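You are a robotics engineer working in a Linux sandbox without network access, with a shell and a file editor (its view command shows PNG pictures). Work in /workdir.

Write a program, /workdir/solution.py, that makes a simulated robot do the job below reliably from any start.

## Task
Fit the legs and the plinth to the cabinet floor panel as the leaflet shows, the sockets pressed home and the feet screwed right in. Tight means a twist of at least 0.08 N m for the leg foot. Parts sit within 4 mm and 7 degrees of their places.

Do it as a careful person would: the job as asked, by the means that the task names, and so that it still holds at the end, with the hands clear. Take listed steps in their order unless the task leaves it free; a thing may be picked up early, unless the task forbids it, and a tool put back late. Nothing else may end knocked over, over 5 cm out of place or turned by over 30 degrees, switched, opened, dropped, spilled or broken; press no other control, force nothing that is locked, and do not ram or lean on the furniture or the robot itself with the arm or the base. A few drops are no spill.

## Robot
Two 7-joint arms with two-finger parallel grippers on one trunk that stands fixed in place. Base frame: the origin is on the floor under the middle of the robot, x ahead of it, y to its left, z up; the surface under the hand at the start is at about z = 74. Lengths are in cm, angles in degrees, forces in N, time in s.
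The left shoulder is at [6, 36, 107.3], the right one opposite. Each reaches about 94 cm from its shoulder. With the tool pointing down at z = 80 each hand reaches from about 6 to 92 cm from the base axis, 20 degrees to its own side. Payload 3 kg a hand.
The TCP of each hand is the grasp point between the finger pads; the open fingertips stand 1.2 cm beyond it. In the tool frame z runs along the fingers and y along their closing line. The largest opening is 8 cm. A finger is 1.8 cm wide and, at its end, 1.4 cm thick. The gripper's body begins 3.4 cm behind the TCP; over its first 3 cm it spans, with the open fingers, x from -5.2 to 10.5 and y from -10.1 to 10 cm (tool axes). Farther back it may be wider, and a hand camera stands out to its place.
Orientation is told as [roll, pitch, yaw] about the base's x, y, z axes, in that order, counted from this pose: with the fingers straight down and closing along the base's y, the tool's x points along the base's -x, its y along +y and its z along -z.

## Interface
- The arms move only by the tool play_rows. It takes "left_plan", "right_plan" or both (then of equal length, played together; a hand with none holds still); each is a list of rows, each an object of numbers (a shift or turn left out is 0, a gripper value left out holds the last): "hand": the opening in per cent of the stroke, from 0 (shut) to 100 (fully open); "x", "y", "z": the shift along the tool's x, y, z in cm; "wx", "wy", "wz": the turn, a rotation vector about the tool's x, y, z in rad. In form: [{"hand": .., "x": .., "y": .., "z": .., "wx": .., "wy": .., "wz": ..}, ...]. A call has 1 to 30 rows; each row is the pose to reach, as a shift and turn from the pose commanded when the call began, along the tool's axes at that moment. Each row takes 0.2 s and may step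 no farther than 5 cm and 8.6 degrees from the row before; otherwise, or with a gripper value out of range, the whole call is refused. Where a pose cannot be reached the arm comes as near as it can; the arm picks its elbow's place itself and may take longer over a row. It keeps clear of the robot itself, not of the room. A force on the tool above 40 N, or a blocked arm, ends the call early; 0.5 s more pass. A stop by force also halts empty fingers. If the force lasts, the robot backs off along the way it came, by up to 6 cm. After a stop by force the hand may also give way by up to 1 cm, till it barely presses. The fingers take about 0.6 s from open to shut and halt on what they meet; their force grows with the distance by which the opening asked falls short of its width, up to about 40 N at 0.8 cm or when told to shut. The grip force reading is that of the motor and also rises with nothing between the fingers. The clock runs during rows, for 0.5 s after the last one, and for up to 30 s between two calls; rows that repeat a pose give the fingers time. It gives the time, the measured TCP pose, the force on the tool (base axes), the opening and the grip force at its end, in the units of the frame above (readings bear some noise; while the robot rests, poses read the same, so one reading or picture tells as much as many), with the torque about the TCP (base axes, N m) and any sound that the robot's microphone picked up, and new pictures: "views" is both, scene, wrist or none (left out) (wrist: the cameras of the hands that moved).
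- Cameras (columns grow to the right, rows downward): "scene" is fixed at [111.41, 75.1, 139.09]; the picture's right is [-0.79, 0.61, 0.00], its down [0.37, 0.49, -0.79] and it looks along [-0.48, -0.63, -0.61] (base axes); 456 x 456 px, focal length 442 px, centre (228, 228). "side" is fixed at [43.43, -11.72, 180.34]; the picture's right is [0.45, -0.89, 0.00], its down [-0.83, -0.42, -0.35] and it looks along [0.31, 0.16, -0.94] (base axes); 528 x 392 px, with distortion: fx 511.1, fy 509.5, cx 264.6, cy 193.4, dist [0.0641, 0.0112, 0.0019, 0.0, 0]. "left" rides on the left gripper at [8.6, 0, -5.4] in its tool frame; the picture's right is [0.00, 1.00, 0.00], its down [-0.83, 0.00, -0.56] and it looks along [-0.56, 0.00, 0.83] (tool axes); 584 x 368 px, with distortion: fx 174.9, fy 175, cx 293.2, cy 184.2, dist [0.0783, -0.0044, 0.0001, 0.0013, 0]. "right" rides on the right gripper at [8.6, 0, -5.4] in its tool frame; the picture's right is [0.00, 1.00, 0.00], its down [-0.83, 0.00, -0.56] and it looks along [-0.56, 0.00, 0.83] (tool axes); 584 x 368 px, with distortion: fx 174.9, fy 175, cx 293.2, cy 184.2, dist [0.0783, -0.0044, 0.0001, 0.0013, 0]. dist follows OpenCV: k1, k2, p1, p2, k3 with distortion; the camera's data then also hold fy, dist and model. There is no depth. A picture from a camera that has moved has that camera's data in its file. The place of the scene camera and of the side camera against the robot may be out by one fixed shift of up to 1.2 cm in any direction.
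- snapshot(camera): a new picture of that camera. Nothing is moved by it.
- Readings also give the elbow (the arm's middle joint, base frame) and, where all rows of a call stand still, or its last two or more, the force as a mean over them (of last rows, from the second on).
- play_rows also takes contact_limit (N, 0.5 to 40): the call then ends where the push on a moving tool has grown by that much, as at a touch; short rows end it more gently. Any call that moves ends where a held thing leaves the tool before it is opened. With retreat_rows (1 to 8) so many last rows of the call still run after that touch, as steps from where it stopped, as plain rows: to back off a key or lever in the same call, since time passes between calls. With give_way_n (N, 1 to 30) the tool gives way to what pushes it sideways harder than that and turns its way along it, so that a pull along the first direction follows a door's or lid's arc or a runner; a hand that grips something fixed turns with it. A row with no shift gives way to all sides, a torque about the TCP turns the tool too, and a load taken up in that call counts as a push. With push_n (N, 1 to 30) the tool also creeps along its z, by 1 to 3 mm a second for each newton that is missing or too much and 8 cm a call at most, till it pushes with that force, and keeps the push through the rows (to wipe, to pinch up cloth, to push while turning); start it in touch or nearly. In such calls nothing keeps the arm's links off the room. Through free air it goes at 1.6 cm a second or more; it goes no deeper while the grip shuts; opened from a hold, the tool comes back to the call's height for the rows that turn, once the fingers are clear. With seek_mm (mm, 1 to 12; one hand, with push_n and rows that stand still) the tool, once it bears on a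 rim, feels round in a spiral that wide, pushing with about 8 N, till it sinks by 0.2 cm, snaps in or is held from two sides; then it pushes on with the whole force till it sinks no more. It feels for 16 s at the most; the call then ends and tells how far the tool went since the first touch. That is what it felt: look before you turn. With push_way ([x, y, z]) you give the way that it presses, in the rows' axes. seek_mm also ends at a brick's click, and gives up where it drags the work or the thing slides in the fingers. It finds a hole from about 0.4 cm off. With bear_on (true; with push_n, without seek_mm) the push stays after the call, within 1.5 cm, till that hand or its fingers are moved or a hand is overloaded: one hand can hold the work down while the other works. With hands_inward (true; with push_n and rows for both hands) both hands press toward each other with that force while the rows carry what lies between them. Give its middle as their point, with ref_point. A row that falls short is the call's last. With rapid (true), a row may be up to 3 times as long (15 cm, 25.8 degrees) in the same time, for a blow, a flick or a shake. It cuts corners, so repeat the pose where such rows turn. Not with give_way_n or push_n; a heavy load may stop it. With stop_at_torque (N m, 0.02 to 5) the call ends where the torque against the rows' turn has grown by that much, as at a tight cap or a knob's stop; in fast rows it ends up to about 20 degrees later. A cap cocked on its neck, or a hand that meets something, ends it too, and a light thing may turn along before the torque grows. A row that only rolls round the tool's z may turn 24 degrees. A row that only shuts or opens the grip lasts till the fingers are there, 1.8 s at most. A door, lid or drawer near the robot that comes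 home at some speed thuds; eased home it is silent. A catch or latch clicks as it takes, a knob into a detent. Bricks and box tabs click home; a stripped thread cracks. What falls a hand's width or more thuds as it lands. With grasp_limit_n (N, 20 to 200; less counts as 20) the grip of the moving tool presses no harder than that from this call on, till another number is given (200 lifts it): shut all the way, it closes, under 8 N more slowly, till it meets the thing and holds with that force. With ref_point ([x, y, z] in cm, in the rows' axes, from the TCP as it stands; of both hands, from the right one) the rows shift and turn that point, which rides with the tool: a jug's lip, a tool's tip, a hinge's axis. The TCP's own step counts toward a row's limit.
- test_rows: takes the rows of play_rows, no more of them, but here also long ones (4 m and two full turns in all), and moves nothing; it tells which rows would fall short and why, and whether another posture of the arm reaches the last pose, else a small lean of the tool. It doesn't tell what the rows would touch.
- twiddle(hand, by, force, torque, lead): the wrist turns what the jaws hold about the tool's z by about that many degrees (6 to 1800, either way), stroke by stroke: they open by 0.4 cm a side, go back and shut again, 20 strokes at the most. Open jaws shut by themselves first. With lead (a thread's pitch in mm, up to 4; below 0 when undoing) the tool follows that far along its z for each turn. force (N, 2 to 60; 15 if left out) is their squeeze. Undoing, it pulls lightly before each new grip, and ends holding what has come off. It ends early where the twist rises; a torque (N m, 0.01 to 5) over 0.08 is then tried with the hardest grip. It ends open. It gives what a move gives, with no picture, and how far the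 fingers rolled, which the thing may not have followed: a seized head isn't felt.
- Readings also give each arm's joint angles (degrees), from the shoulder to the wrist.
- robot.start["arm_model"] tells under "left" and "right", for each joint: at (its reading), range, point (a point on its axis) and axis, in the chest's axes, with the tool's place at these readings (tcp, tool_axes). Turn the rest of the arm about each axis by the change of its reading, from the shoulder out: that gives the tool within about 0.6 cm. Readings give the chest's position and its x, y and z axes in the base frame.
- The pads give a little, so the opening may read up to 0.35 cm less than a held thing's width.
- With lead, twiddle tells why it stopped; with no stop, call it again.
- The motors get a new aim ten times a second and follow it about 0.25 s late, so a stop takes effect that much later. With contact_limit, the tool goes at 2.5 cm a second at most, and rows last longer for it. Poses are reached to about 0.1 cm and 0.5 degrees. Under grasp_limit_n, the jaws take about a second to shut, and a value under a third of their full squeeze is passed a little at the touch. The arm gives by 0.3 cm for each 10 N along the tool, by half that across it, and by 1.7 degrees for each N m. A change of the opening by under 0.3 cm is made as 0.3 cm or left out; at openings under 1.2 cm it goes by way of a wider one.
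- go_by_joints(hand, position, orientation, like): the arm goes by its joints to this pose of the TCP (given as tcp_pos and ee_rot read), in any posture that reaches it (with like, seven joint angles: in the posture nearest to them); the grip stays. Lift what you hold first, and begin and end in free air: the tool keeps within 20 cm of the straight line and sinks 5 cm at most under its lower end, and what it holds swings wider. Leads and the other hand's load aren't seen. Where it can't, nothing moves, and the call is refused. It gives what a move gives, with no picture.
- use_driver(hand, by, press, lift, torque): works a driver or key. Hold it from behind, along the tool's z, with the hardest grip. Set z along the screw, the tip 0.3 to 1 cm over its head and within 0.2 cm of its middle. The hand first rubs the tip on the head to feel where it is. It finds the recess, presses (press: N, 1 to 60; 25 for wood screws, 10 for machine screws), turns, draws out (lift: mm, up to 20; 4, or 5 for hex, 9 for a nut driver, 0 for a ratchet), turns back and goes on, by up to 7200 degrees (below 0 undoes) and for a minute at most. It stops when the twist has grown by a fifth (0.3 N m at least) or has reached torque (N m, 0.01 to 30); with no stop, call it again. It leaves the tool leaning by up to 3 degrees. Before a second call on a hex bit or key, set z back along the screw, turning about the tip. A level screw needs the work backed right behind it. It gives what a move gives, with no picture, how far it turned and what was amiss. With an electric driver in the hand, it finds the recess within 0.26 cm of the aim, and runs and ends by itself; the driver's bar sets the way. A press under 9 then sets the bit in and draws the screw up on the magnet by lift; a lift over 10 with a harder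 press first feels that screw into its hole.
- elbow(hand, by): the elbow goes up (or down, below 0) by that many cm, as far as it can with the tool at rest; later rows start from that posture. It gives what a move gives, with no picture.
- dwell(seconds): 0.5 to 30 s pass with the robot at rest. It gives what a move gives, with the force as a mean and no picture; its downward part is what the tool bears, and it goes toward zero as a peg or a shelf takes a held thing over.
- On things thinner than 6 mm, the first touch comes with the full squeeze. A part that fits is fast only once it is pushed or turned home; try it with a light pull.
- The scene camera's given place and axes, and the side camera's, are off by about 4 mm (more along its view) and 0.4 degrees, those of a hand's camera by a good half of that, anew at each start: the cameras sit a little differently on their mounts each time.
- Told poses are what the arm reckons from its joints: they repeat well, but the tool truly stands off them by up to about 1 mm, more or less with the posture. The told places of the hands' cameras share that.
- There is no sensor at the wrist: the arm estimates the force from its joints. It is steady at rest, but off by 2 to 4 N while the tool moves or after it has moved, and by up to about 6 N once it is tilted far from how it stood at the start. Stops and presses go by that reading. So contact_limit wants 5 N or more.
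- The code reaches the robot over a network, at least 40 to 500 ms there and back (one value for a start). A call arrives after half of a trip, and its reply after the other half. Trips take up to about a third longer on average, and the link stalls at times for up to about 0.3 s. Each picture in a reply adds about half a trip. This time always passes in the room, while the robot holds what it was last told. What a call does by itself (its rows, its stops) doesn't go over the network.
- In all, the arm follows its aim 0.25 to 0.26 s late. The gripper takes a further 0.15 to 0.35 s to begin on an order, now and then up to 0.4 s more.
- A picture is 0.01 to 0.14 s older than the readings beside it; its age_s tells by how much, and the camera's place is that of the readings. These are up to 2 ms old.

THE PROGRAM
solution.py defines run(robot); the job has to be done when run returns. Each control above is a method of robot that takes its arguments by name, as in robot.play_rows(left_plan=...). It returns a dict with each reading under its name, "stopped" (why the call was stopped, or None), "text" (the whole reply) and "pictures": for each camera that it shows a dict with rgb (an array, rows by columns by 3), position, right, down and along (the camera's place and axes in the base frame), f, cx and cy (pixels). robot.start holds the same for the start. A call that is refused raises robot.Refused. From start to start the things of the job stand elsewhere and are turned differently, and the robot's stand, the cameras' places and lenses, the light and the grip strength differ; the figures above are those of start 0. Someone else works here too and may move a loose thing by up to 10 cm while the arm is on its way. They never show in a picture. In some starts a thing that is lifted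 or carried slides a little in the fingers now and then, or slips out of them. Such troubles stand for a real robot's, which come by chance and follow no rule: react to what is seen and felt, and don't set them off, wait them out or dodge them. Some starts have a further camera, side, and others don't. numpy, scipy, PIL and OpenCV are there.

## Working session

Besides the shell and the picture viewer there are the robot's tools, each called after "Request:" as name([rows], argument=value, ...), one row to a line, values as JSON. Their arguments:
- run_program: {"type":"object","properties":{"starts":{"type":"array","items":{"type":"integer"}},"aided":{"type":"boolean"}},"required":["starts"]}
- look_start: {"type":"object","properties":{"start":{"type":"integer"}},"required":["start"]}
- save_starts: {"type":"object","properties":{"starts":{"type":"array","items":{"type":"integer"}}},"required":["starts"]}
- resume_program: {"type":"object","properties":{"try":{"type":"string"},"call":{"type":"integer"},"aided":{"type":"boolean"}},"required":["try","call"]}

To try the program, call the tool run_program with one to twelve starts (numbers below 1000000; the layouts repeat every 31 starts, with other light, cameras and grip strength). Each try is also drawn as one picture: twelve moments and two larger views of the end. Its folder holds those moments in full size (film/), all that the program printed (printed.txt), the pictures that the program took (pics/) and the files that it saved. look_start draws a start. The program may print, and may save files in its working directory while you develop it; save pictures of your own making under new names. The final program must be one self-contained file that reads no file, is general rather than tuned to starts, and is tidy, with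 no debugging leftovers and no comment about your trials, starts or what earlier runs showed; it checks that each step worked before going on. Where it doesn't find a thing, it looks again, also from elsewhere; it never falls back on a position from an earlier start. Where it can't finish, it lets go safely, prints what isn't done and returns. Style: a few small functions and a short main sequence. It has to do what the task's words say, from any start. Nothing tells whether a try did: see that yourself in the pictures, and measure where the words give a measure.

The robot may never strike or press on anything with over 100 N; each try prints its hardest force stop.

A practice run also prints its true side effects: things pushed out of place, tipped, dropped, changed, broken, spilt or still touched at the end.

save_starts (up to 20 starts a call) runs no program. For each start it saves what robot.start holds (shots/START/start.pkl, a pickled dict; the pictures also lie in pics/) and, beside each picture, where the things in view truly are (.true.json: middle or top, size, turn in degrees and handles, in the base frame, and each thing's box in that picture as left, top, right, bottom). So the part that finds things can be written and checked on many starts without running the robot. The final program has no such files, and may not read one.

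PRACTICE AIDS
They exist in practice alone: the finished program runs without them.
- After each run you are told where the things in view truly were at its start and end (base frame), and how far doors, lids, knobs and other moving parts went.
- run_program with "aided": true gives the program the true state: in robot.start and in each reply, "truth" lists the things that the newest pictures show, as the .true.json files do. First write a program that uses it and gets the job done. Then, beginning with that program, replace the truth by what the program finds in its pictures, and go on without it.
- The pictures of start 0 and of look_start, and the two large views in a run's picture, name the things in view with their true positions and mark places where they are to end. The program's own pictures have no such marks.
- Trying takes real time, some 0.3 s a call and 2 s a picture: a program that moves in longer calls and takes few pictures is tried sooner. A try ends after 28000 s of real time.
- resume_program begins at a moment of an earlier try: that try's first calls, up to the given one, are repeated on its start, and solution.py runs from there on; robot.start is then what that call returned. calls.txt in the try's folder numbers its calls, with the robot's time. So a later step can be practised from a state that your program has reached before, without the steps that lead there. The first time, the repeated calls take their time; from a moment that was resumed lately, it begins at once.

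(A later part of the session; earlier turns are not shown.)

```bash
cd /workdir && cat src/c_arm.py src/d_bench.py
```

```text
# ---------------------------------------------------------------- moving

class Upset(Exception):
    """A step did not go as it should."""


class Stuck(Exception):
    """A step cannot be done, and trying again will not help."""


class Arm:
    """One arm, moved to poses of the base frame."""
    STRETCH, HAND_LENGTH, WRIST_OFFSET, STIFFNESS = 71.9, 20.7, 8.8, 24

    def __init__(self, robot, name):
        self.robot, self.name = robot, name
        self.side = 1 if name == 'left' else -1
        self.shoulder = np.add(robot.start['chest position'], robot.start['arm_model'][name]['point'][0])
        self.rest = tool((56, 8 + 61 * self.side, 104))
        self.camera = Camera()
        self.load, self.held = None, None  # the part in the jaws, and its pose in the tool's frame
        self.widths = (0, 0)  # between which the jaws stand while they hold it
        self.sounds = ''
        self.goal, self.mishaps = self.rest, []  # where the hand was last sent, and where steps went wrong
        self.note(robot.start)

    def note(self, reply):
        """Take in the readings of a reply."""
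        self.reply = reply
        self.pose = frame(reply[f'{self.name}_tcp_pos'])
        self.pose[:3, :3] = Rotation.from_euler('xyz', reply[f'{self.name}_ee_rot'], degrees=True).as_matrix()
        self.pose = self.pose @ FINGERS_DOWN
        self.width = reply[f'{self.name}_gripper_width']
        self.force = np.array(reply[f'{self.name}_ft_force'])
        self.wound = abs(reply[f'{self.name}_joint angles'][2]) > 75  # the elbow has drifted far aside
        self.sounds += str(reply.get('heard', ''))

    def bearing(self, at):
        return np.degrees(np.arctan2(*(at - self.shoulder)[1::-1]))

    def slack(self, pose):
        """How much farther the arm could stretch at this pose."""
        wrist = place(pose, -self.HAND_LENGTH * UP) - self.shoulder
        along = wrist @ pose[:3, 2]
        return self.STRETCH - np.hypot(along, np.sqrt(wrist @ wrist - along ** 2) - self.WRIST_OFFSET)

    def leant(self, pose):
        """The pose, with the wrist leant back toward the shoulder if it is out of reach."""
        back = np.radians(2) * unit(np.cross(UP, self.shoulder - pose[:3, 3]))
        for _ in range(15):
            if self.slack(pose) < 0.3:
                pose = nudged(pose, np.r_[0, 0, 0, back], pose[:3, 3])
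        return pose

    def split(self, pose):
        """A pose as place, lean (a rotation vector) and the wrist's roll from its mid-range."""
        swing = unit(np.cross(-UP, pose[:3, 2])) * np.degrees(np.arccos(np.clip(-pose[2, 2], -1, 1)))
        level = Rotation.from_rotvec(-swing, degrees=True).as_matrix() @ (pose @ FINGERS_DOWN)[:3, :3]
        return np.r_[pose[:3, 3], swing[:2], wrap(heading(level) - self.bearing(pose[:3, 3]) + 45 * self.side)]

    def join(self, six):
        pose = tool(six[:3], six[5] + self.bearing(six[:3]) - 45 * self.side)
        return nudged(pose, np.radians([0, 0, 0, six[3], six[4], 0]), six[:3])

    def way(self, start, goals, step=4.5):
        """Poses from the start through the goals, in steps short enough for a row."""
        poses = []
        for a, b in itertools.pairwise(map(self.split, [start, *goals])):
            count, excess = norm((b - a)[:3]) / step, np.inf
            while excess > 1:
                stretch = [self.join(six) for six in np.linspace(a, b, int(count) + 2)]
                excess = max(angle_between(*pair) for pair in itertools.pairwise(stretch)) / 7.5
                count = (int(count) + 1) * excess
            poses += stretch[1:]
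        return poses

    def rows(self, poses, width=None):
        rows = []
        for pose in poses:
            change = inv(self.pose) @ pose
            numbers = np.r_[change[:3, 3], Rotation.from_matrix(change[:3, :3]).as_rotvec()]
            rows.append(dict(zip(('x', 'y', 'z', 'wx', 'wy', 'wz'), numbers.tolist())))
            if width is not None:
                rows[-1]['hand'] = min(100.0, width / 0.08)
        return {f'{self.name}_plan': rows}

    def play(self, poses, width=None, **options):
        """Play one call of rows; false if it ended early."""
        self.note(self.robot.play_rows(**self.rows(poses, width), **options))
        return not self.reply['stopped'] and not any('out of reach' in key for key in self.reply)

    def go(self, *goals, step=4.5, **options):
        poses, self.goal = self.way(self.pose, goals, step), goals[-1]
        return all(self.play(poses[i:i + 20], **options) for i in range(0, len(poses), 20))

    def must_go(self, *goals, **options):
        if not self.go(*goals, **options):
            raise Upset(f'the {self.name} hand did not get there: {self.reply["stopped"] or "out of reach"}')

    def unwind(self):
        """At the resting place, bring the elbow back over the line from shoulder to hand."""
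        self.note(self.robot.go_by_joints(hand=self.name, position=self.rest[:3, 3].tolist(), orientation=[0, 0, 0],
                                          like=[-25, 10, 0, 120, 0, 55, -25]))

    def over(self, pose):
        return self.pose[2, 3] - pose[2, 3]

    def lower(self, goal):
        """Go down slowly till something is touched twice at one height; gives how far short that is."""
        for _ in range(6):
            before = self.pose
            if self.go(goal, step=0.4, contact_limit=8) or self.over(before) > -0.12:
                break
        return self.over(goal)

    def press(self, force, poses=(), **options):
        """Bear straight down with a force, standing still or while going through the poses."""
        self.play(poses or [self.pose] * 10, push_n=force, push_way=(-self.pose[2, :3]).tolist(), **options)

    def ease(self):
        """Take the push off the tool."""
        for _ in range(2):
            if self.force[2] > 4:
                self.go(raised(self.pose, self.force[2] / self.STIFFNESS))

    def holds(self):
        return self.widths[0] < self.width < self.widths[1]

    def grip(self, width):
        self.play([self.pose] * 2, width)

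    def screw(self):
        """Turn a foot in by some strokes; true once it is tight."""
        self.note(self.robot.twiddle(hand=self.name, by=900, force=15, lead=4, torque=0.2))
        return 'torque asked' in str(self.reply['stopped'])

    def look(self):
        return View(self.robot.snapshot(camera=self.name)['pictures'][self.name], self.camera)

    def fingers(self):
        return [('finger', self.pose @ frame(yaw=yaw) @ frame((0, self.width / 2, 0))) for yaw in (0, 180)]


def hand_points(opening):
    """Points on the fingers, the gripper's body and the wrist, in the tool's frame."""
    fingers = [(x, side * (opening / 2 + out * (1.4 + 0.33 * (1.2 - z))), z) for x in (-0.9, 0, 0.9)
               for side in (1, -1) for out in (0, 0.5, 1) for z in (1.2, 0, -1.2, -2.4)]
    xs, ys = np.linspace(-5.2, 10.5, 12), np.linspace(-10.1, 10.1, 15)
    body = [(x, y, z) for x in xs for y in ys for z in (-3.4, -6.5, -10)
            if z == -3.4 or x in xs[[0, -1]] or y in ys[[0, -1]]]
    wrist = [(7 * np.cos(a), 7 * np.sin(a), z) for a in np.arange(0, 6.2, 0.3) for z in (-14, -18, -22, -26)]
    return np.array(fingers + body + wrist)
# ---------------------------------------------------------------- the bench

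ROUNDS = ((72, 32, 105), (68, 24, 108), (76, 40, 104))  # where to look from: ahead, beside the panel, height


class Part:
    """A part: loose, with its pose in the base frame, or on a leg, with its pose on the panel."""

    def __init__(self, kind, pose):
        self.kind, self.pose = kind, pose
        self.leg, self.handled, self.done = None, False, False


class Bench:
    """The two arms and all that is known of the things before them."""
    MAP = Grid(0.3, [TRAY_TOP])

    def __init__(self, robot):
        self.arms = [Arm(robot, 'left'), Arm(robot, 'right')]
        self.panel = None
        self.parts = []
        self.ground = np.full(self.MAP.points.shape[:2], TRAY_TOP, np.float32)

    def where(self, part):
        return part.pose if part.leg is None else self.panel @ part.pose

    def fitted(self, kind, leg):
        return next((part for part in self.parts if (part.kind, part.leg) == (kind, leg)), None)

    def loose(self, kind):
        """The loose parts of a kind; if some lie on the panel, where they are in the way, only those."""
        loose = [part for part in self.parts if (part.kind, part.leg) == (kind, None)]
        return [part for part in loose if over_panel(self.panel, part.pose[:3, 3])] or loose

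    def things(self, *without):
        """Kind and pose of the parts that are not in a hand."""
        without += tuple(arm.load for arm in self.arms)
        return [(part.kind, self.where(part)) for part in self.parts if part not in without]

    def heights(self, margin, *without):
        """A map of the highest thing within a margin of each cell."""
        panel = [] if self.panel is None else [('panel', self.panel)]
        return self.MAP.heights(self.things(*without) + panel, margin, self.ground)

    def clearance(self, heights, pose, points):
        """How far the points, held at the pose, stay above a map of heights."""
        points = place(pose, points)
        return (points[:, 2] - heights[self.MAP.cells(points)]).min()

    def free_spots(self, part):
        """Level places with room for a part: on the panel while it is bare of tubes, and on the trays."""
        crowded = any(other.kind == 'tube' and other.leg is not None for other in self.parts)
        spots = place(self.panel, np.array([(-1, y, 0) for y in (0, 27, 31, -27, -31)]))[int(crowded):]
        spots[:, 2] = self.heights(0, part)[self.MAP.cells(spots)]
        return spots[self.heights(4.5, part)[self.MAP.cells(spots)] < spots[:, 2] + 0.1]

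    def travel(self, arm, goal, width=None):
        """Take a hand and its load up, over all that is in the way, and down to the goal."""
        points, heights = hand_points(8), self.heights(1.5)
        if arm.load:
            points = np.vstack([points, place(arm.held, points_of(arm.load.kind))])
        level = max(pose[2, 3] - self.clearance(heights, pose, points) + 3 for pose in arm.way(arm.pose, [goal], 1.5))
        up, over = (arm.leant(raised(pose, max(level - pose[2, 3], 0))) for pose in (arm.pose, goal))
        if norm((goal - arm.pose)[:2, 3]) > 1 or angle_between(goal, arm.pose) > 3 or level < goal[2, 3]:
            arm.must_go(up, over, width=width)
        if level > goal[2, 3]:
            arm.must_go(goal, step=1.2, width=width)

    def park(self, arm):
        if norm(arm.pose - arm.rest) > 0.5:
            self.travel(arm, arm.rest, width=8)
            arm.unwind()

    def make_way(self, arm):
        """Get an arm ready for work, with the other one out of its way."""
        for other in self.arms:
            if other is not arm or arm.wound:
                self.park(other)

    def look_from(self, arm, at, yaw):
        """Take a picture from a place, or from as near to it as the arm gets."""
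        pose = tool(at, yaw)
        while arm.slack(pose) < 1:
            pose = shifted(pose, unit(arm.shoulder - pose[:3, 3]) * (1, 1, 0))
        self.make_way(arm)
        with contextlib.suppress(Upset):
            self.travel(arm, arm.leant(raised(pose, max(3 - self.clearance(self.heights(1.5), pose, hand_points(8)), 0))))
        return arm.look()

    def look_round(self, x, aside, height):
        """Pictures of the bench left and right of the panel, each from four sides."""
        return [self.look_from(arm, (x + ahead, self.panel[1, 3] + (aside + out) * arm.side, height), yaw * arm.side)
                for arm in self.arms for ahead, out, yaw in ((0, -13, 60), (0, 2, 0), (2, 14, -65), (8, 2, -175))]

    def look_closely(self, at):
        """Pictures of a spot from close by, from four sides."""
        arm = min(self.arms, key=lambda arm: norm(arm.shoulder - at))
        return [self.look_from(arm, at + 9 * UP, yaw * arm.side) for yaw in (90, 0, -90, -175)]

    def find_panel(self):
        """Find the bare panel, and set up both hand cameras on its holes. Gives the pictures."""
        left = self.arms[0]
        views = []
        for x, y in ((70, 14), (76, 0), (70, 30), (62, 10)):
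            views.append(self.look_from(left, (x, y, 106), 0))
            self.panel, score = spot_panel(views)
            if score > 0.75:
                break
        else:
            self.panel = None
            raise Upset('the panel was not found')
        for arm in self.arms:
            for x, y, z, yaw in ((-3, 2, 17, 70), (-3, 4, 20, 0), (-3, 7, 17, -75), (-6, 2, 17, -170)):
                views.append(self.look_from(arm, place(self.panel, np.array([x, y * arm.side, z])), yaw * arm.side))
        self.panel = spot_panel(views)[0]
        views += self.look_round(*ROUNDS[0])
        self.panel, quality = calibrate(views, self.panel)
        if quality < 0.6:
            self.panel = None
            raise Upset("the panel's holes were not made out")
        return views

    def follow_panel(self, views, hiding=(), freedom=(0.5, 0.5, 0.01, 0, 0, 2)):
        """Refine the panel's pose by its holes and sockets; gives how well they were met."""
        def measure(panel, reach):
            standing = [(part.kind, panel @ part.pose) for part in self.parts if part.leg is not None]
            return [edges(view, 'socket' if self.fitted('socket', leg) else 'holes', at, reach,
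                          [other for other in standing if norm(other[1] - at) > 0.1] + list(hiding), ground=PANEL_TOP)
                    for view in views for leg in range(4) for at in [panel @ seat('socket', leg, 0)]]
        panel, quality = fit(measure, self.panel, freedom)
        if quality > 0.5:
            self.panel = panel
        return quality

    def refind_panel(self, arm):
        """Find the panel again after it has moved. Gives the pictures."""
        views = []
        for x, y, yaw in ((-2, 2, 0), (2, 6, -75), (4, 0, -170), (0, -4, 70)):
            views.append(self.look_from(arm, self.panel[:3, 3] + (x, y * arm.side, 28), yaw * arm.side))
            panel, score = spot_panel(views)
            if len(views) > 1 and score > 0.6:
                before, self.panel = self.panel, panel
                if self.follow_panel(views) > 0.6:
                    return views
                self.panel = before
        raise Upset('the panel was not found again')

    def sight(self, part, views):
        """Refine where a part stands; gives how far that is from where it was thought to be."""
        if part.leg is not None and self.follow_panel(views) < 0.4:
            raise Upset('the panel is not where it was')
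        before = self.where(part)
        if part.leg is None:
            pose, quality = best_fit(views, part.kind, before, self.things(part), (1, 1, 0.02, 0.1, 0.1, 8))
        else:
            pose, quality = fit_part(views, part.kind, before, self.things(part), FIXED)
        if quality < 0.45:
            raise Upset(f'a {part.kind} is not where it was')
        part.pose = pose if part.leg is None else inv(self.panel) @ pose
        return norm((pose - before)[:3, 3])

    def tube_top_offset(self, view, leg, hiding):
        """How far the top of a fitted tube stands off the axis of its leg."""
        tube = self.fitted('tube', leg)
        if not tube:
            return np.zeros(3)
        pose, others = self.where(tube), self.things(tube) + hiding
        leaning, quality = fit(lambda at, reach: [edges(view, 'tube', at, reach, others)],
                               pose, (0.03, 0.03, 0.01, 1.5, 1.5, 0), reaches=(0.4, 0.4, 0.2, 0.2))
        return (place(leaning, 11.6 * UP) - place(pose, 11.6 * UP)) * (1, 1, 0) * (quality > 0.5)

    def sits(self, part, views):
        """How well the pictures show a part where it should be."""
        pose, quality = fit_part(views, part.kind, self.where(part), self.things(part), FIXED)
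        return quality * (norm((pose - self.where(part))[:3, 3]) < 0.45)

    def inspect(self, arm, part):
        """See whether a part sits in its place on the panel, if need be from several sides."""
        view = arm.look()
        if self.follow_panel([view]) > 0.45 and self.sits(part, [view]) > 0.5:
            return True
        return self.sits(part, self.refind_panel(arm)) > 0.45

    def still_there(self, part, views):
        """Whether a part is where it was; a fitted one is, unless a picture sees through its place."""
        if part.leg is None:
            return not part.handled and self.sits(part, views) > 0.55
        spot = middle(part.kind, self.where(part)) + UP * (part.kind == 'foot')
        return self.sits(part, views) > 0.4 or sum(view.bare(spot, self.panel) for view in views) < 2

    def missing(self):
        return sum(spec.count for spec in KINDS.values()) - len(self.parts)

    def add(self, found):
        """List new parts. One that stands beside its tray, not in it, stands on the table."""
        for kind, pose in found:
            if pose[2, 2] > 0.99 and pose[2, 3] < 74.6 and self.ground[self.MAP.cells(pose[None, :3, 3])] == TABLE:
                pose[2, 3] = TABLE
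            self.parts.append(Part(kind, pose))

    def search(self, views):
        """List the parts that are missing: many as they were laid out, the last two however they lie."""
        if self.missing() > 2:
            self.add(find_parts(views, self.panel, LAID_OUT, self.things()))
        if self.missing() in (1, 2):
            count = len(self.parts)
            self.add(find_parts(views, self.panel, LAID_OUT + FALLEN, self.things(), 0.3))
            close = [view for part in self.parts[count:] for view in self.look_closely(middle(part.kind, part.pose))]
            del self.parts[count:]
            if close:
                self.add(find_parts(views + close, self.panel, LAID_OUT + FALLEN, self.things()))

    def take_stock(self):
        """Find the panel and all parts, looking again from elsewhere for those that are missing."""
        views = self.find_panel() if self.panel is None else self.refind_panel(self.arms[0]) + self.look_round(*ROUNDS[0])
        self.map_ground(views)
        self.parts = [part for part in self.parts if self.still_there(part, views)]
        self.search(views)
        for place_to_look in ROUNDS[1:]:
            if self.missing():
                self.search(self.look_round(*place_to_look))

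    def map_ground(self, views):
        """Map the table, the trays on it, and the slope of whatever stands behind them."""
        cells = self.MAP.points[..., 0, :]
        blue = np.array([view.sample(view.blue / (view.light + 0.4), cells) for view in views])
        seen_past = (blue > -0.1) & [view.bare(cells, self.panel) for view in views]
        trays = np.uint8(ndimage.binary_opening((blue < -0.2).any(0) & ~seen_past.any(0), np.ones((3, 3))))
        for outline in cv2.findContours(trays, cv2.RETR_EXTERNAL, cv2.CHAIN_APPROX_SIMPLE)[0]:
            cv2.fillConvexPoly(trays, cv2.convexHull(outline), int(cv2.contourArea(outline) > 200))
        behind = (carve(views, self.panel, self.MAP)[..., 0] > 0) & (cells[..., 0] > 80)
        slope = 1.8 * self.MAP.size * ndimage.binary_opening(behind, np.ones((15, 45))).cumsum(0)
        self.ground = np.float32(np.where(trays + slope > 0, TRAY_TOP + slope, TABLE))
```

```bash
cd /workdir && cat src/e_plan.py
```

```text
# ---------------------------------------------------------------- planning

HOVER = 6  # height over a grip from which the hand takes a look
ROOM = 1.1  # how much wider than a part the jaws open
Move = namedtuple('Move', 'cost arm part grasp leg')


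def grasps(kind):
    """The ways to hold a part for fitting: tool poses in its frame, each with what speaks against it."""
    spec = KINDS[kind]
    yaws = {'clip': (90, -90), 'plinth': (90, -90), 'socket': range(0, 360, 30)}.get(kind, range(0, 360, 15))
    spots = {'clip': [(0.86, 0)], 'plinth': [(0, 0), (0, 2), (0, 4)]}.get(kind, [(0, 0)])
    backs = {'socket': (0, 0.4, 0.8), 'foot': (0, 0.4, 0.8), 'clip': (0, 0.3)}.get(kind, [0])
    for tilt in sorted({sign * tilt for tilt in spec.tilts for sign in (1, -1)}):
        height = spec.tips + 1.2 * np.cos(np.radians(tilt)) + 0.9 * abs(np.sin(np.radians(tilt)))
        for yaw, (x, y), back in itertools.product(yaws, spots, backs):
            on_corners = kind == 'socket' and yaw % 60 > 0
            yield tool((x, y, height), yaw, tilt) @ frame(-back * UP), y / 3 + on_corners + 4 * back


def pinches(part):
    """The ways to merely pick a part up as it lies: tool poses in its frame, their cost and their width."""
    points = points_of(part.kind)
    centre = place(part.pose, points.mean(0))
    for yaw, tilt, back in itertools.product(range(0, 360, 10), range(-50, 51, 10), (0, 0.5, 1)):
        grasp = inv(part.pose) @ tool(centre, yaw, tilt) @ frame(-back * UP)
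        _, across, along = place(inv(grasp), points).T
        line, width = abs(grasp[:3, 1]), 2 * abs(across).max()
        askew = line[2] + line[:2].min() * (part.kind in ('socket', 'clip'))
        if along.min() > -3.2 and width < 7.4:
            yield grasp, 15 * askew + 4 * back, np.ceil(2 * width) / 2


def rater(bench, arm, width, rise, without):
    """A function that tells how awkward a pose of the hand is: inf if out of reach or obstructed."""
    points, near, far = hand_points(width + ROOM), bench.heights(0.3, *without), bench.heights(1.2, *without)

    def rate(pose):
        if pose[2, 2] > -np.cos(np.radians(55)) or bench.clearance(near, pose, points) < 0.05:
            return np.inf
        slack, roll = min(arm.slack(pose), arm.slack(raised(pose, rise))), arm.split(pose)[5]
        if slack < 0.1 or abs(roll) > 161:
            return np.inf
        strain = max(1.5 - slack, 0) + max(abs(roll) - 145, 0) / 10 + 5 * (lean(pose) > 33 and abs(roll) > 90)
        failed = sum(norm((pose - bad)[:2, 3]) < 5 and angle_between(pose, bad) < 25 for bad in arm.mishaps)
        return ((lean(pose) / 20) ** 2 + ((roll - 45 * arm.side) / 150) ** 2 + strain + 3 * failed
                + (bench.clearance(far, pose, points) < 0))
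    return rate


def seat_rater(bench, arm, kind, leg):
    """A function that gives, for a grasp, the cost and the turn of the best way onto a leg."""
    spec = KINDS[kind]
    below = [part for part in bench.parts if part.leg == leg and kind != 'plinth']
    rate = rater(bench, arm, spec.grip[1], spec.entry - spec.release + spec.hover, below)
    seats = {turn: bench.panel @ seat(kind, leg, spec.release) @ frame(yaw=turn) for turn in range(0, 360, spec.period)}
    known = {}

    def cost(pose):
        key = pose.round(2).tobytes()
        return known[key] if key in known else known.setdefault(key, rate(pose))
    return lambda grasp: min((cost(at @ grasp), turn) for turn, at in seats.items())


def direct_move(bench, kind, leg, sources):
    """The easiest way for one arm to bring one of the sources to a leg."""
    moves, options = [Move(np.inf, None, None, None, leg)], list(grasps(kind))
    for arm in bench.arms:
        at_seat = seat_rater(bench, arm, kind, leg)
        for part in sources:
            below = [other for other in bench.parts if other.leg == part.leg and other.leg is not None]
            rate, pose = rater(bench, arm, KINDS[kind].grip[1], HOVER, [part, *below]), bench.where(part)
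            costs = ((grasp, cost + rate(pose @ grasp)) for grasp, cost in options)
            moves += [Move(cost + at_seat(grasp)[0], arm, part, grasp, leg) for grasp, cost in costs if cost < np.inf]
    return min(moves, key=lambda move: move.cost)


def next_move(bench, kind, leg, later):
    """The next move toward filling a leg: straight there, or first onto a later leg for the other arm."""
    loose, waiting = bench.loose(kind), [part for part in bench.parts if part.kind == kind and part.leg in later]
    relay = kind in ('tube', 'foot')
    best = direct_move(bench, kind, leg, loose + waiting * relay)
    for stop in later if relay and best.cost > 5 else ():
        if not bench.fitted(kind, stop):
            stand_in = Part(kind, seat(kind, stop, KINDS[kind].release))
            stand_in.leg = stop
            first = direct_move(bench, kind, stop, loose)
            cost = first.cost + direct_move(bench, kind, leg, [stand_in]).cost + 2
            best = min(best, first._replace(cost=cost), key=lambda move: move.cost)
    return best


def landing(part, grasp, spots, rate):
    """The cost and the pose of the best way to set a pinched part down, as upright as may be."""
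    options = [(np.inf, None)]
    for tilt in range(-50, 51, 10):
        lying = tool((0, 0, 0), 0, tilt) @ inv(grasp)
        lying = shifted(lying, [*-middle(part.kind, lying)[:2], -corners_of(part.kind, lying)[:, 2].min()])
        over = np.degrees(np.arccos(np.clip(lying[2, 2], -1, 1)))
        if part.kind != 'tube' or abs(wrap(over, 90)) < 3:
            poses = [frame(spot, yaw) @ lying for spot in spots for yaw in range(0, 360, 45)]
            options += [(rate(pose @ grasp) + (over / 15) ** 2 + 2 * pose[0, 2] + abs(pose[1, 3] - spots[0, 1]) / 8, pose)
                        for pose in poses]
    return min(options, key=lambda option: option[0])


def turning_move(bench, kind):
    """The best way to pinch a part that lies badly and to set it down better."""
    moves = []
    for arm, part in itertools.product(bench.arms, bench.loose(kind)):
        rate = functools.cache(functools.partial(rater, bench, arm, rise=HOVER, without=[part]))
        options = [(cost + rate(width)(part.pose @ grasp), grasp, width) for grasp, cost, width in pinches(part)]
        spots = bench.free_spots(part)[:2]
        for cost, grasp, width in sorted(options, key=lambda option: option[0])[:40]:
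            if cost < np.inf:
                more, pose = landing(part, grasp, spots, rate(width))
                moves.append((cost + more, arm, part, grasp, (0.5, width), pose))
    cost, *move = min(moves, key=lambda move: move[0], default=[np.inf])
    if cost == np.inf:
        raise Upset(f'no {kind} was found that a hand can bring to its place')
    return move


def upright_grasp(bench, part, options):
    """The arm and the grasp, out of the options, that suit a part on a leg best."""
    rated = []
    for arm in bench.arms:
        rate = rater(bench, arm, KINDS[part.kind].grip[1], 4, [other for other in bench.parts if other.leg == part.leg])
        for grasp in options:
            pose = bench.where(part) @ grasp
            rated.append((rate(pose) + abs(arm.split(pose)[5]) / 60, arm, grasp))
    cost, arm, grasp = min(rated, key=lambda option: option[0])
    if cost == np.inf:
        raise Upset(f'no hand gets at a fitted {part.kind}')
    return arm, grasp


def pull_needed(bench):
    """How far the panel has to come toward the robot for upright hands to reach all of the work."""
    spots = [seat('foot', leg, 21) for leg in range(4)] + [seat('plinth', 0, 18)]

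    def slack(pull):
        poses = [shifted(bench.panel, (-pull, 0, 0)) @ spot @ FINGERS_DOWN for spot in spots]
        return min(max(arm.slack(pose) for arm in bench.arms) for pose in poses)
    pull = next((pull for pull in np.arange(0, 15, 0.25) if slack(pull) > (1.5 if pull < 4.5 else 0.8)), 0)
    return pull if pull > 1.25 else 0
```

```bash
cd /workdir && cat src/f_steps.py
```

```text
# ---------------------------------------------------------------- taking and carrying

def approach(bench, arm, part, grasp, grip=None):
    """Bring the open hand over a part, looking at it on the way down, and go down to the grasp."""
    long = part.kind == 'plinth'  # only a picture from higher up shows both its ends
    height, views = max(20 if long else HOVER, SAFE_LEVEL + 2 - (bench.where(part) @ grasp)[2, 3]), []
    arm.widths = grip or KINDS[part.kind].grip
    bench.make_way(arm)
    bench.travel(arm, arm.leant(raised(bench.where(part) @ grasp, height)), width=arm.widths[1] + ROOM)
    for _ in range(4):
        views = (views if long else []) + [arm.look()]
        if bench.sight(part, views) < 0.5 and height < HOVER + 2:
            break
        height = HOVER
        arm.must_go(raised(bench.where(part) @ grasp, HOVER), step=1.2)
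    goal = bench.where(part) @ grasp
    arm.must_go(shifted(goal, 4 * unit(UP - goal[2, 1] * goal[:3, 1])), step=1.2)  # square to the closing line
    if arm.lower(goal) > 0.6:
        raise Upset(f'the hand met something on its way down to a {part.kind}')


def pick(bench, arm, part, grasp, grip=None):
    part.handled = True
    approach(bench, arm, part, grasp, grip)
    arm.grip(0)
    if not arm.holds():
        raise Upset(f'the jaws did not close on a {part.kind} as they should')
    part.pose, part.leg, part.done = bench.where(part), None, False
    miss = place(inv(arm.pose), (part.pose @ grasp)[:3, 3]) * (1, 0, 1)
    arm.load, arm.held = part, shifted(inv(grasp), miss)
    arm.must_go(raised(arm.pose, 3.2), step=0.8)


def check_load(bench, arm, view):
    """Measure how the part sits in the jaws, where it may have slid down or aside."""
    kind, before = arm.load.kind, arm.pose @ arm.held
    if not arm.holds():
        raise Upset(f'a {kind} has slipped out of the jaws')
    others = bench.things() + arm.fingers()

    def best(shape, starts, freedom, pivot, reaches=(0.4, 0.3, 0.2, 0.2)):
        def measure(at, reach):
            return [edges(view, shape, at, reach, others + [(kind, at)] * (shape != kind), rows=330)]
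        return max((fit(measure, start, freedom, pivot, reaches, fewest=12) for start in starts),
                   key=lambda found: found[1] - 0.05 * norm((before - found[0])[:3, 3]))
    jaws = frame(arm.pose[:3, 3], heading(arm.pose @ frame(yaw=90)) - 90)
    play, slides = (0.06, 0.03, 0.3, 0.1, 0.7, 0.2), np.arange(0, 2.5, 0.3)
    pose, quality = best(kind, [raised(before, -slid) for slid in slides[::2]], play, jaws)
    if quality < 0.7:
        starts = [shifted(before, aside * jaws[:3, 0] - slid * UP) for aside in np.arange(-1, 1.1, 0.25) for slid in slides]
        other = best(kind, starts, (0.12, *play[1:]), jaws, (0.2, 0.15, 0.1, 0.1))
        pose, quality = other if other[1] > quality + 0.2 * (kind != 'clip') else (pose, quality)
    if kind == 'tube':
        pose = raised(pose, (before - pose)[2, 3])
        starts = [raised(pose, -slid) @ frame(yaw=turn) for slid in slides[::2] for turn in range(0, 60, 12)]
        end = best('spigot', starts, (0.1, 0.1, 0.3, 0, 0, 8), None)[0]
        pose = raised(pose, (end - pose)[2, 3]) @ frame(yaw=heading(end) - heading(pose))
    if quality > 0.5:
        arm.held = inv(arm.pose) @ pose
    return quality


def line_up(bench, arm, leg):
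    """Carry the load over its leg and sight both. Gives the hand's pose with the load at height 0."""
    kind = arm.load.kind
    low = KINDS[kind].entry + KINDS[kind].hover
    height = max(low, SAFE_LEVEL + 1 - PANEL_TOP) if kind in ('tube', 'plinth') else low

    def origin():
        turn = seat_rater(bench, arm, kind, leg)(inv(arm.held))[1]
        return bench.panel @ seat(kind, leg, 0) @ frame(yaw=turn) @ inv(arm.held)
    for _ in range(5):
        before, hover = bench.panel, raised(origin(), height)
        if kind == 'tube':  # so that the spigot does not show against the dark socket
            hover = shifted(hover, hover[:3, 0] * (-4, -4, 0))
        bench.travel(arm, arm.leant(hover))
        view, hiding = arm.look(), [(kind, arm.pose @ arm.held)]
        if height == low:
            check_load(bench, arm, view)
        if bench.follow_panel([view], hiding) < 0.5:
            bench.refind_panel(arm)
        elif height == low and norm(bench.panel - before) < 1:
            return shifted(origin(), bench.tube_top_offset(view, leg, hiding) * (kind in ('clip', 'foot')))
        height = low
    raise Upset(f'a {kind} could not be lined up with its place')


def let_go(arm):
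    """Open the jaws and draw the hand straight up."""
    arm.ease()
    arm.grip(min(arm.width + 1.4, 8))
    arm.load = None
    arm.go(arm.leant(raised(arm.pose, 5)), step=1.2)


def put_back(bench, arm):
    """Set the load down where it was taken; the plinth goes beside its stand, on the emptied tray."""
    spot = arm.load.pose @ frame((-6 * (arm.load.kind == 'plinth'), 0, 0)) @ inv(arm.held)
    bench.travel(arm, arm.leant(raised(spot, 6)))
    arm.lower(raised(spot, TABLE - TRAY_TOP))
    let_go(arm)


def turn_over(bench, kind):
    """Take a part that no hand can fit as it lies, and set it down more upright on a free spot."""
    arm, part, grasp, grip, pose = turning_move(bench, kind)
    pick(bench, arm, part, grasp, grip)
    part.pose = pose
    put_back(bench, arm)


# ---------------------------------------------------------------- fitting

def sink(arm, origin, height):
    """Go straight down till the load is at a height or bears; gives the height reached."""
    arm.lower(raised(arm.pose, height - arm.over(origin)))
    return arm.over(origin)


def feel_way(arm, origin):
    """Feel round for the opening with the load on its rim; gives the height reached."""
    arm.press(8, seek_mm=6)
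    return arm.over(origin)


def seat_socket(arm, origin):
    """Press till the pegs snap in. Once they are in the holes, the socket must not be lifted."""
    if sink(arm, origin, 0.7) > 1.8:
        return False
    arm.sounds = ''
    for _ in range(4):
        arm.press(30, give_way_n=3)
        entered = arm.over(origin) < 0.6
        if entered and 'snap' not in arm.sounds:
            arm.go(raised(arm.pose, -0.3), raised(arm.pose, -0.3))
        arm.ease()
        if 'snap' in arm.sounds:
            return True
        if entered:
            arm.grip(arm.width + 1)
            arm.go(raised(arm.pose, 0.2))
            arm.grip(0)
        else:
            feel_way(arm, origin)
    if arm.over(origin) < 0.8:
        let_go(arm)
        raise Stuck('a socket does not snap home')
    return False


def seat_tube(arm, origin):
    """Lower the tube; while it bears on the socket, turn it to and fro till the spigot drops in."""
    def turned(angle):
        return nudged(arm.pose, np.radians([0, 0, 0, 0, 0, angle]), (arm.pose @ arm.held)[:3, 3])
    for sweep in (9, -18, 40, -40, -22):
        if sink(arm, origin, 0.2) < 1.4:
            break
        angles = np.linspace(0, sweep, int(abs(sweep) / 1.5) + 1)
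        arm.press(6, [turned(angle) for angle in angles], stop_at_torque=0.15)
        if arm.reply['stopped']:
            arm.go(turned(-2 * np.sign(sweep)))
    arm.press(12)
    return arm.over(origin) < 1.2


def seat_clip(arm, origin):
    """Take the ring down the tube as far as the hand can follow; it slides the rest by itself.

    Once the ring is over the tube it must not be lifted, or it may take the tube along.
    """
    if sink(arm, origin, 10.5) > 11.4:
        feel_way(arm, origin)
        arm.ease()
    if arm.over(origin) > 11.6:
        return False
    if sink(arm, origin, KINDS['clip'].release) > 9:
        arm.press(10, [arm.pose] * 5, give_way_n=3)
    return True


def seat_foot(arm, origin):
    """Stand the stud in the mouth of the thread."""
    return sink(arm, origin, 11.1) < 11.7 or feel_way(arm, origin) < 11.7


def seat_plinth(arm, origin):
    """Slide the channels down over the clips' tabs till the plinth stands on the panel."""
    if sink(arm, origin, -0.2) > 0.5:
        feel_way(arm, origin)
    return sink(arm, origin, -0.2) < 0.5


SEATERS = {'socket': seat_socket, 'tube': seat_tube, 'clip': seat_clip, 'foot': seat_foot, 'plinth': seat_plinth}


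def put_on(bench, arm, leg):
    """Fit the load to a leg, let go and see that it sits there."""
    part, spec = arm.load, KINDS[arm.load.kind]
    for _ in range(3):
        origin = line_up(bench, arm, leg)
        arm.must_go(arm.leant(raised(origin, spec.entry + 3)), step=1.2)
        arm.lower(raised(origin, spec.entry + 0.6))
        if SEATERS[part.kind](arm, origin):
            part.leg, part.pose = leg, seat(part.kind, leg, spec.release if part.kind == 'foot' else spec.home)
            let_go(arm)
            if not bench.inspect(arm, part):
                raise Upset(f'a {part.kind} does not sit in its place')
            part.done = part.kind != 'foot'
            return
        arm.ease()
        arm.must_go(arm.leant(raised(origin, spec.entry + 3)), step=0.8)
    raise Upset(f'a {part.kind} did not go into its place')


def pull_panel(bench):
    """Slide the panel nearer by one of its rear legs, if the hands do not reach all of the work."""
    pull, handles = pull_needed(bench), [part for part in bench.parts if part.leg in (2, 3)]
    if pull and handles:
        handle = max(handles, key=lambda part: part.pose[2, 3])
        arm, grasp = upright_grasp(bench, handle, [grasp for grasp, _ in grasps(handle.kind) if lean(grasp) < 1])
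        approach(bench, arm, handle, grasp)
        arm.grip(0)
        arm.go(shifted(arm.pose, (-pull, 0, 0)), step=0.4)
        bench.panel = shifted(bench.panel, (-pull, 0, 0))
        let_go(arm)
        bench.refind_panel(arm)


def fit_parts(bench, kind, legs):
    for index, leg in enumerate(legs):
        while not bench.fitted(kind, leg):
            pull_panel(bench)
            move = next_move(bench, kind, leg, legs[index + 1:])
            if move.cost == np.inf:
                turn_over(bench, kind)
                raise Upset(f'a {kind} lay badly and had to be turned over')
            pick(bench, move.arm, move.part, move.grasp)
            put_on(bench, move.arm, move.leg)


def screw_in(bench, leg):
    """Turn the foot on a leg in till it is tight, and see that it has gone right down."""
    foot = bench.fitted('foot', leg)
    if foot.done:
        return
    pull_panel(bench)
    arm, grasp = upright_grasp(bench, foot, [tool(2.9 * UP, yaw) for yaw in range(0, 360, 15)])
    approach(bench, arm, foot, grasp)
    tight = any(arm.screw() for _ in range(6))
    let_go(arm)
    if not tight:
        raise Upset('a foot does not come tight')
    before, foot.pose = foot.pose, seat('foot', leg, KINDS['foot'].home)
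    foot.done = bench.inspect(arm, foot)
    if not foot.done:
        foot.pose = before
        raise Upset('a foot is tight but not right down')


# ---------------------------------------------------------------- the job

LEAFLET = {'socket': (2, 3, 0, 1), 'tube': (0, 1, 2, 3), 'clip': (1, 0), 'foot': (0, 1, 2, 3), 'plinth': (0,)}


def assemble(bench):
    """Go through the leaflet, from wherever the work stands."""
    bench.take_stock()
    for kind, legs in LEAFLET.items():
        fit_parts(bench, kind, legs)
        for leg in legs if kind == 'foot' else ():
            screw_in(bench, leg)


def clear_hands(bench):
    """Set down what a hand still holds, and park both hands."""
    for arm in sorted(bench.arms, key=lambda arm: -norm(arm.pose - arm.rest)):
        with contextlib.suppress(Upset, arm.robot.Refused):
            if arm.load and arm.holds():
                arm.ease()
                put_back(bench, arm)
        with contextlib.suppress(Upset, arm.robot.Refused):
            if arm.load or arm.pose[2, 3] < SAFE_LEVEL + 2:
                let_go(arm)
            bench.park(arm)


def run(robot):
    bench = Bench(robot)
    for _ in range(12):
        try:
            assemble(bench)
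            break
        except Stuck as trouble:
            print(f'Stopping: {trouble}.')
            break
        except (Upset, robot.Refused) as trouble:
            print(f'Trouble: {trouble}.')
            for arm in bench.arms:
                arm.mishaps.append(arm.goal)
        finally:
            clear_hands(bench)
    undone = [f'{count} x {kind}' for kind, spec in KINDS.items()
              if (count := spec.count - sum(part.done for part in bench.parts if part.kind == kind))]
    print('Not done: ' + ', '.join(undone) if undone else 'The legs and the plinth are fitted.')
```

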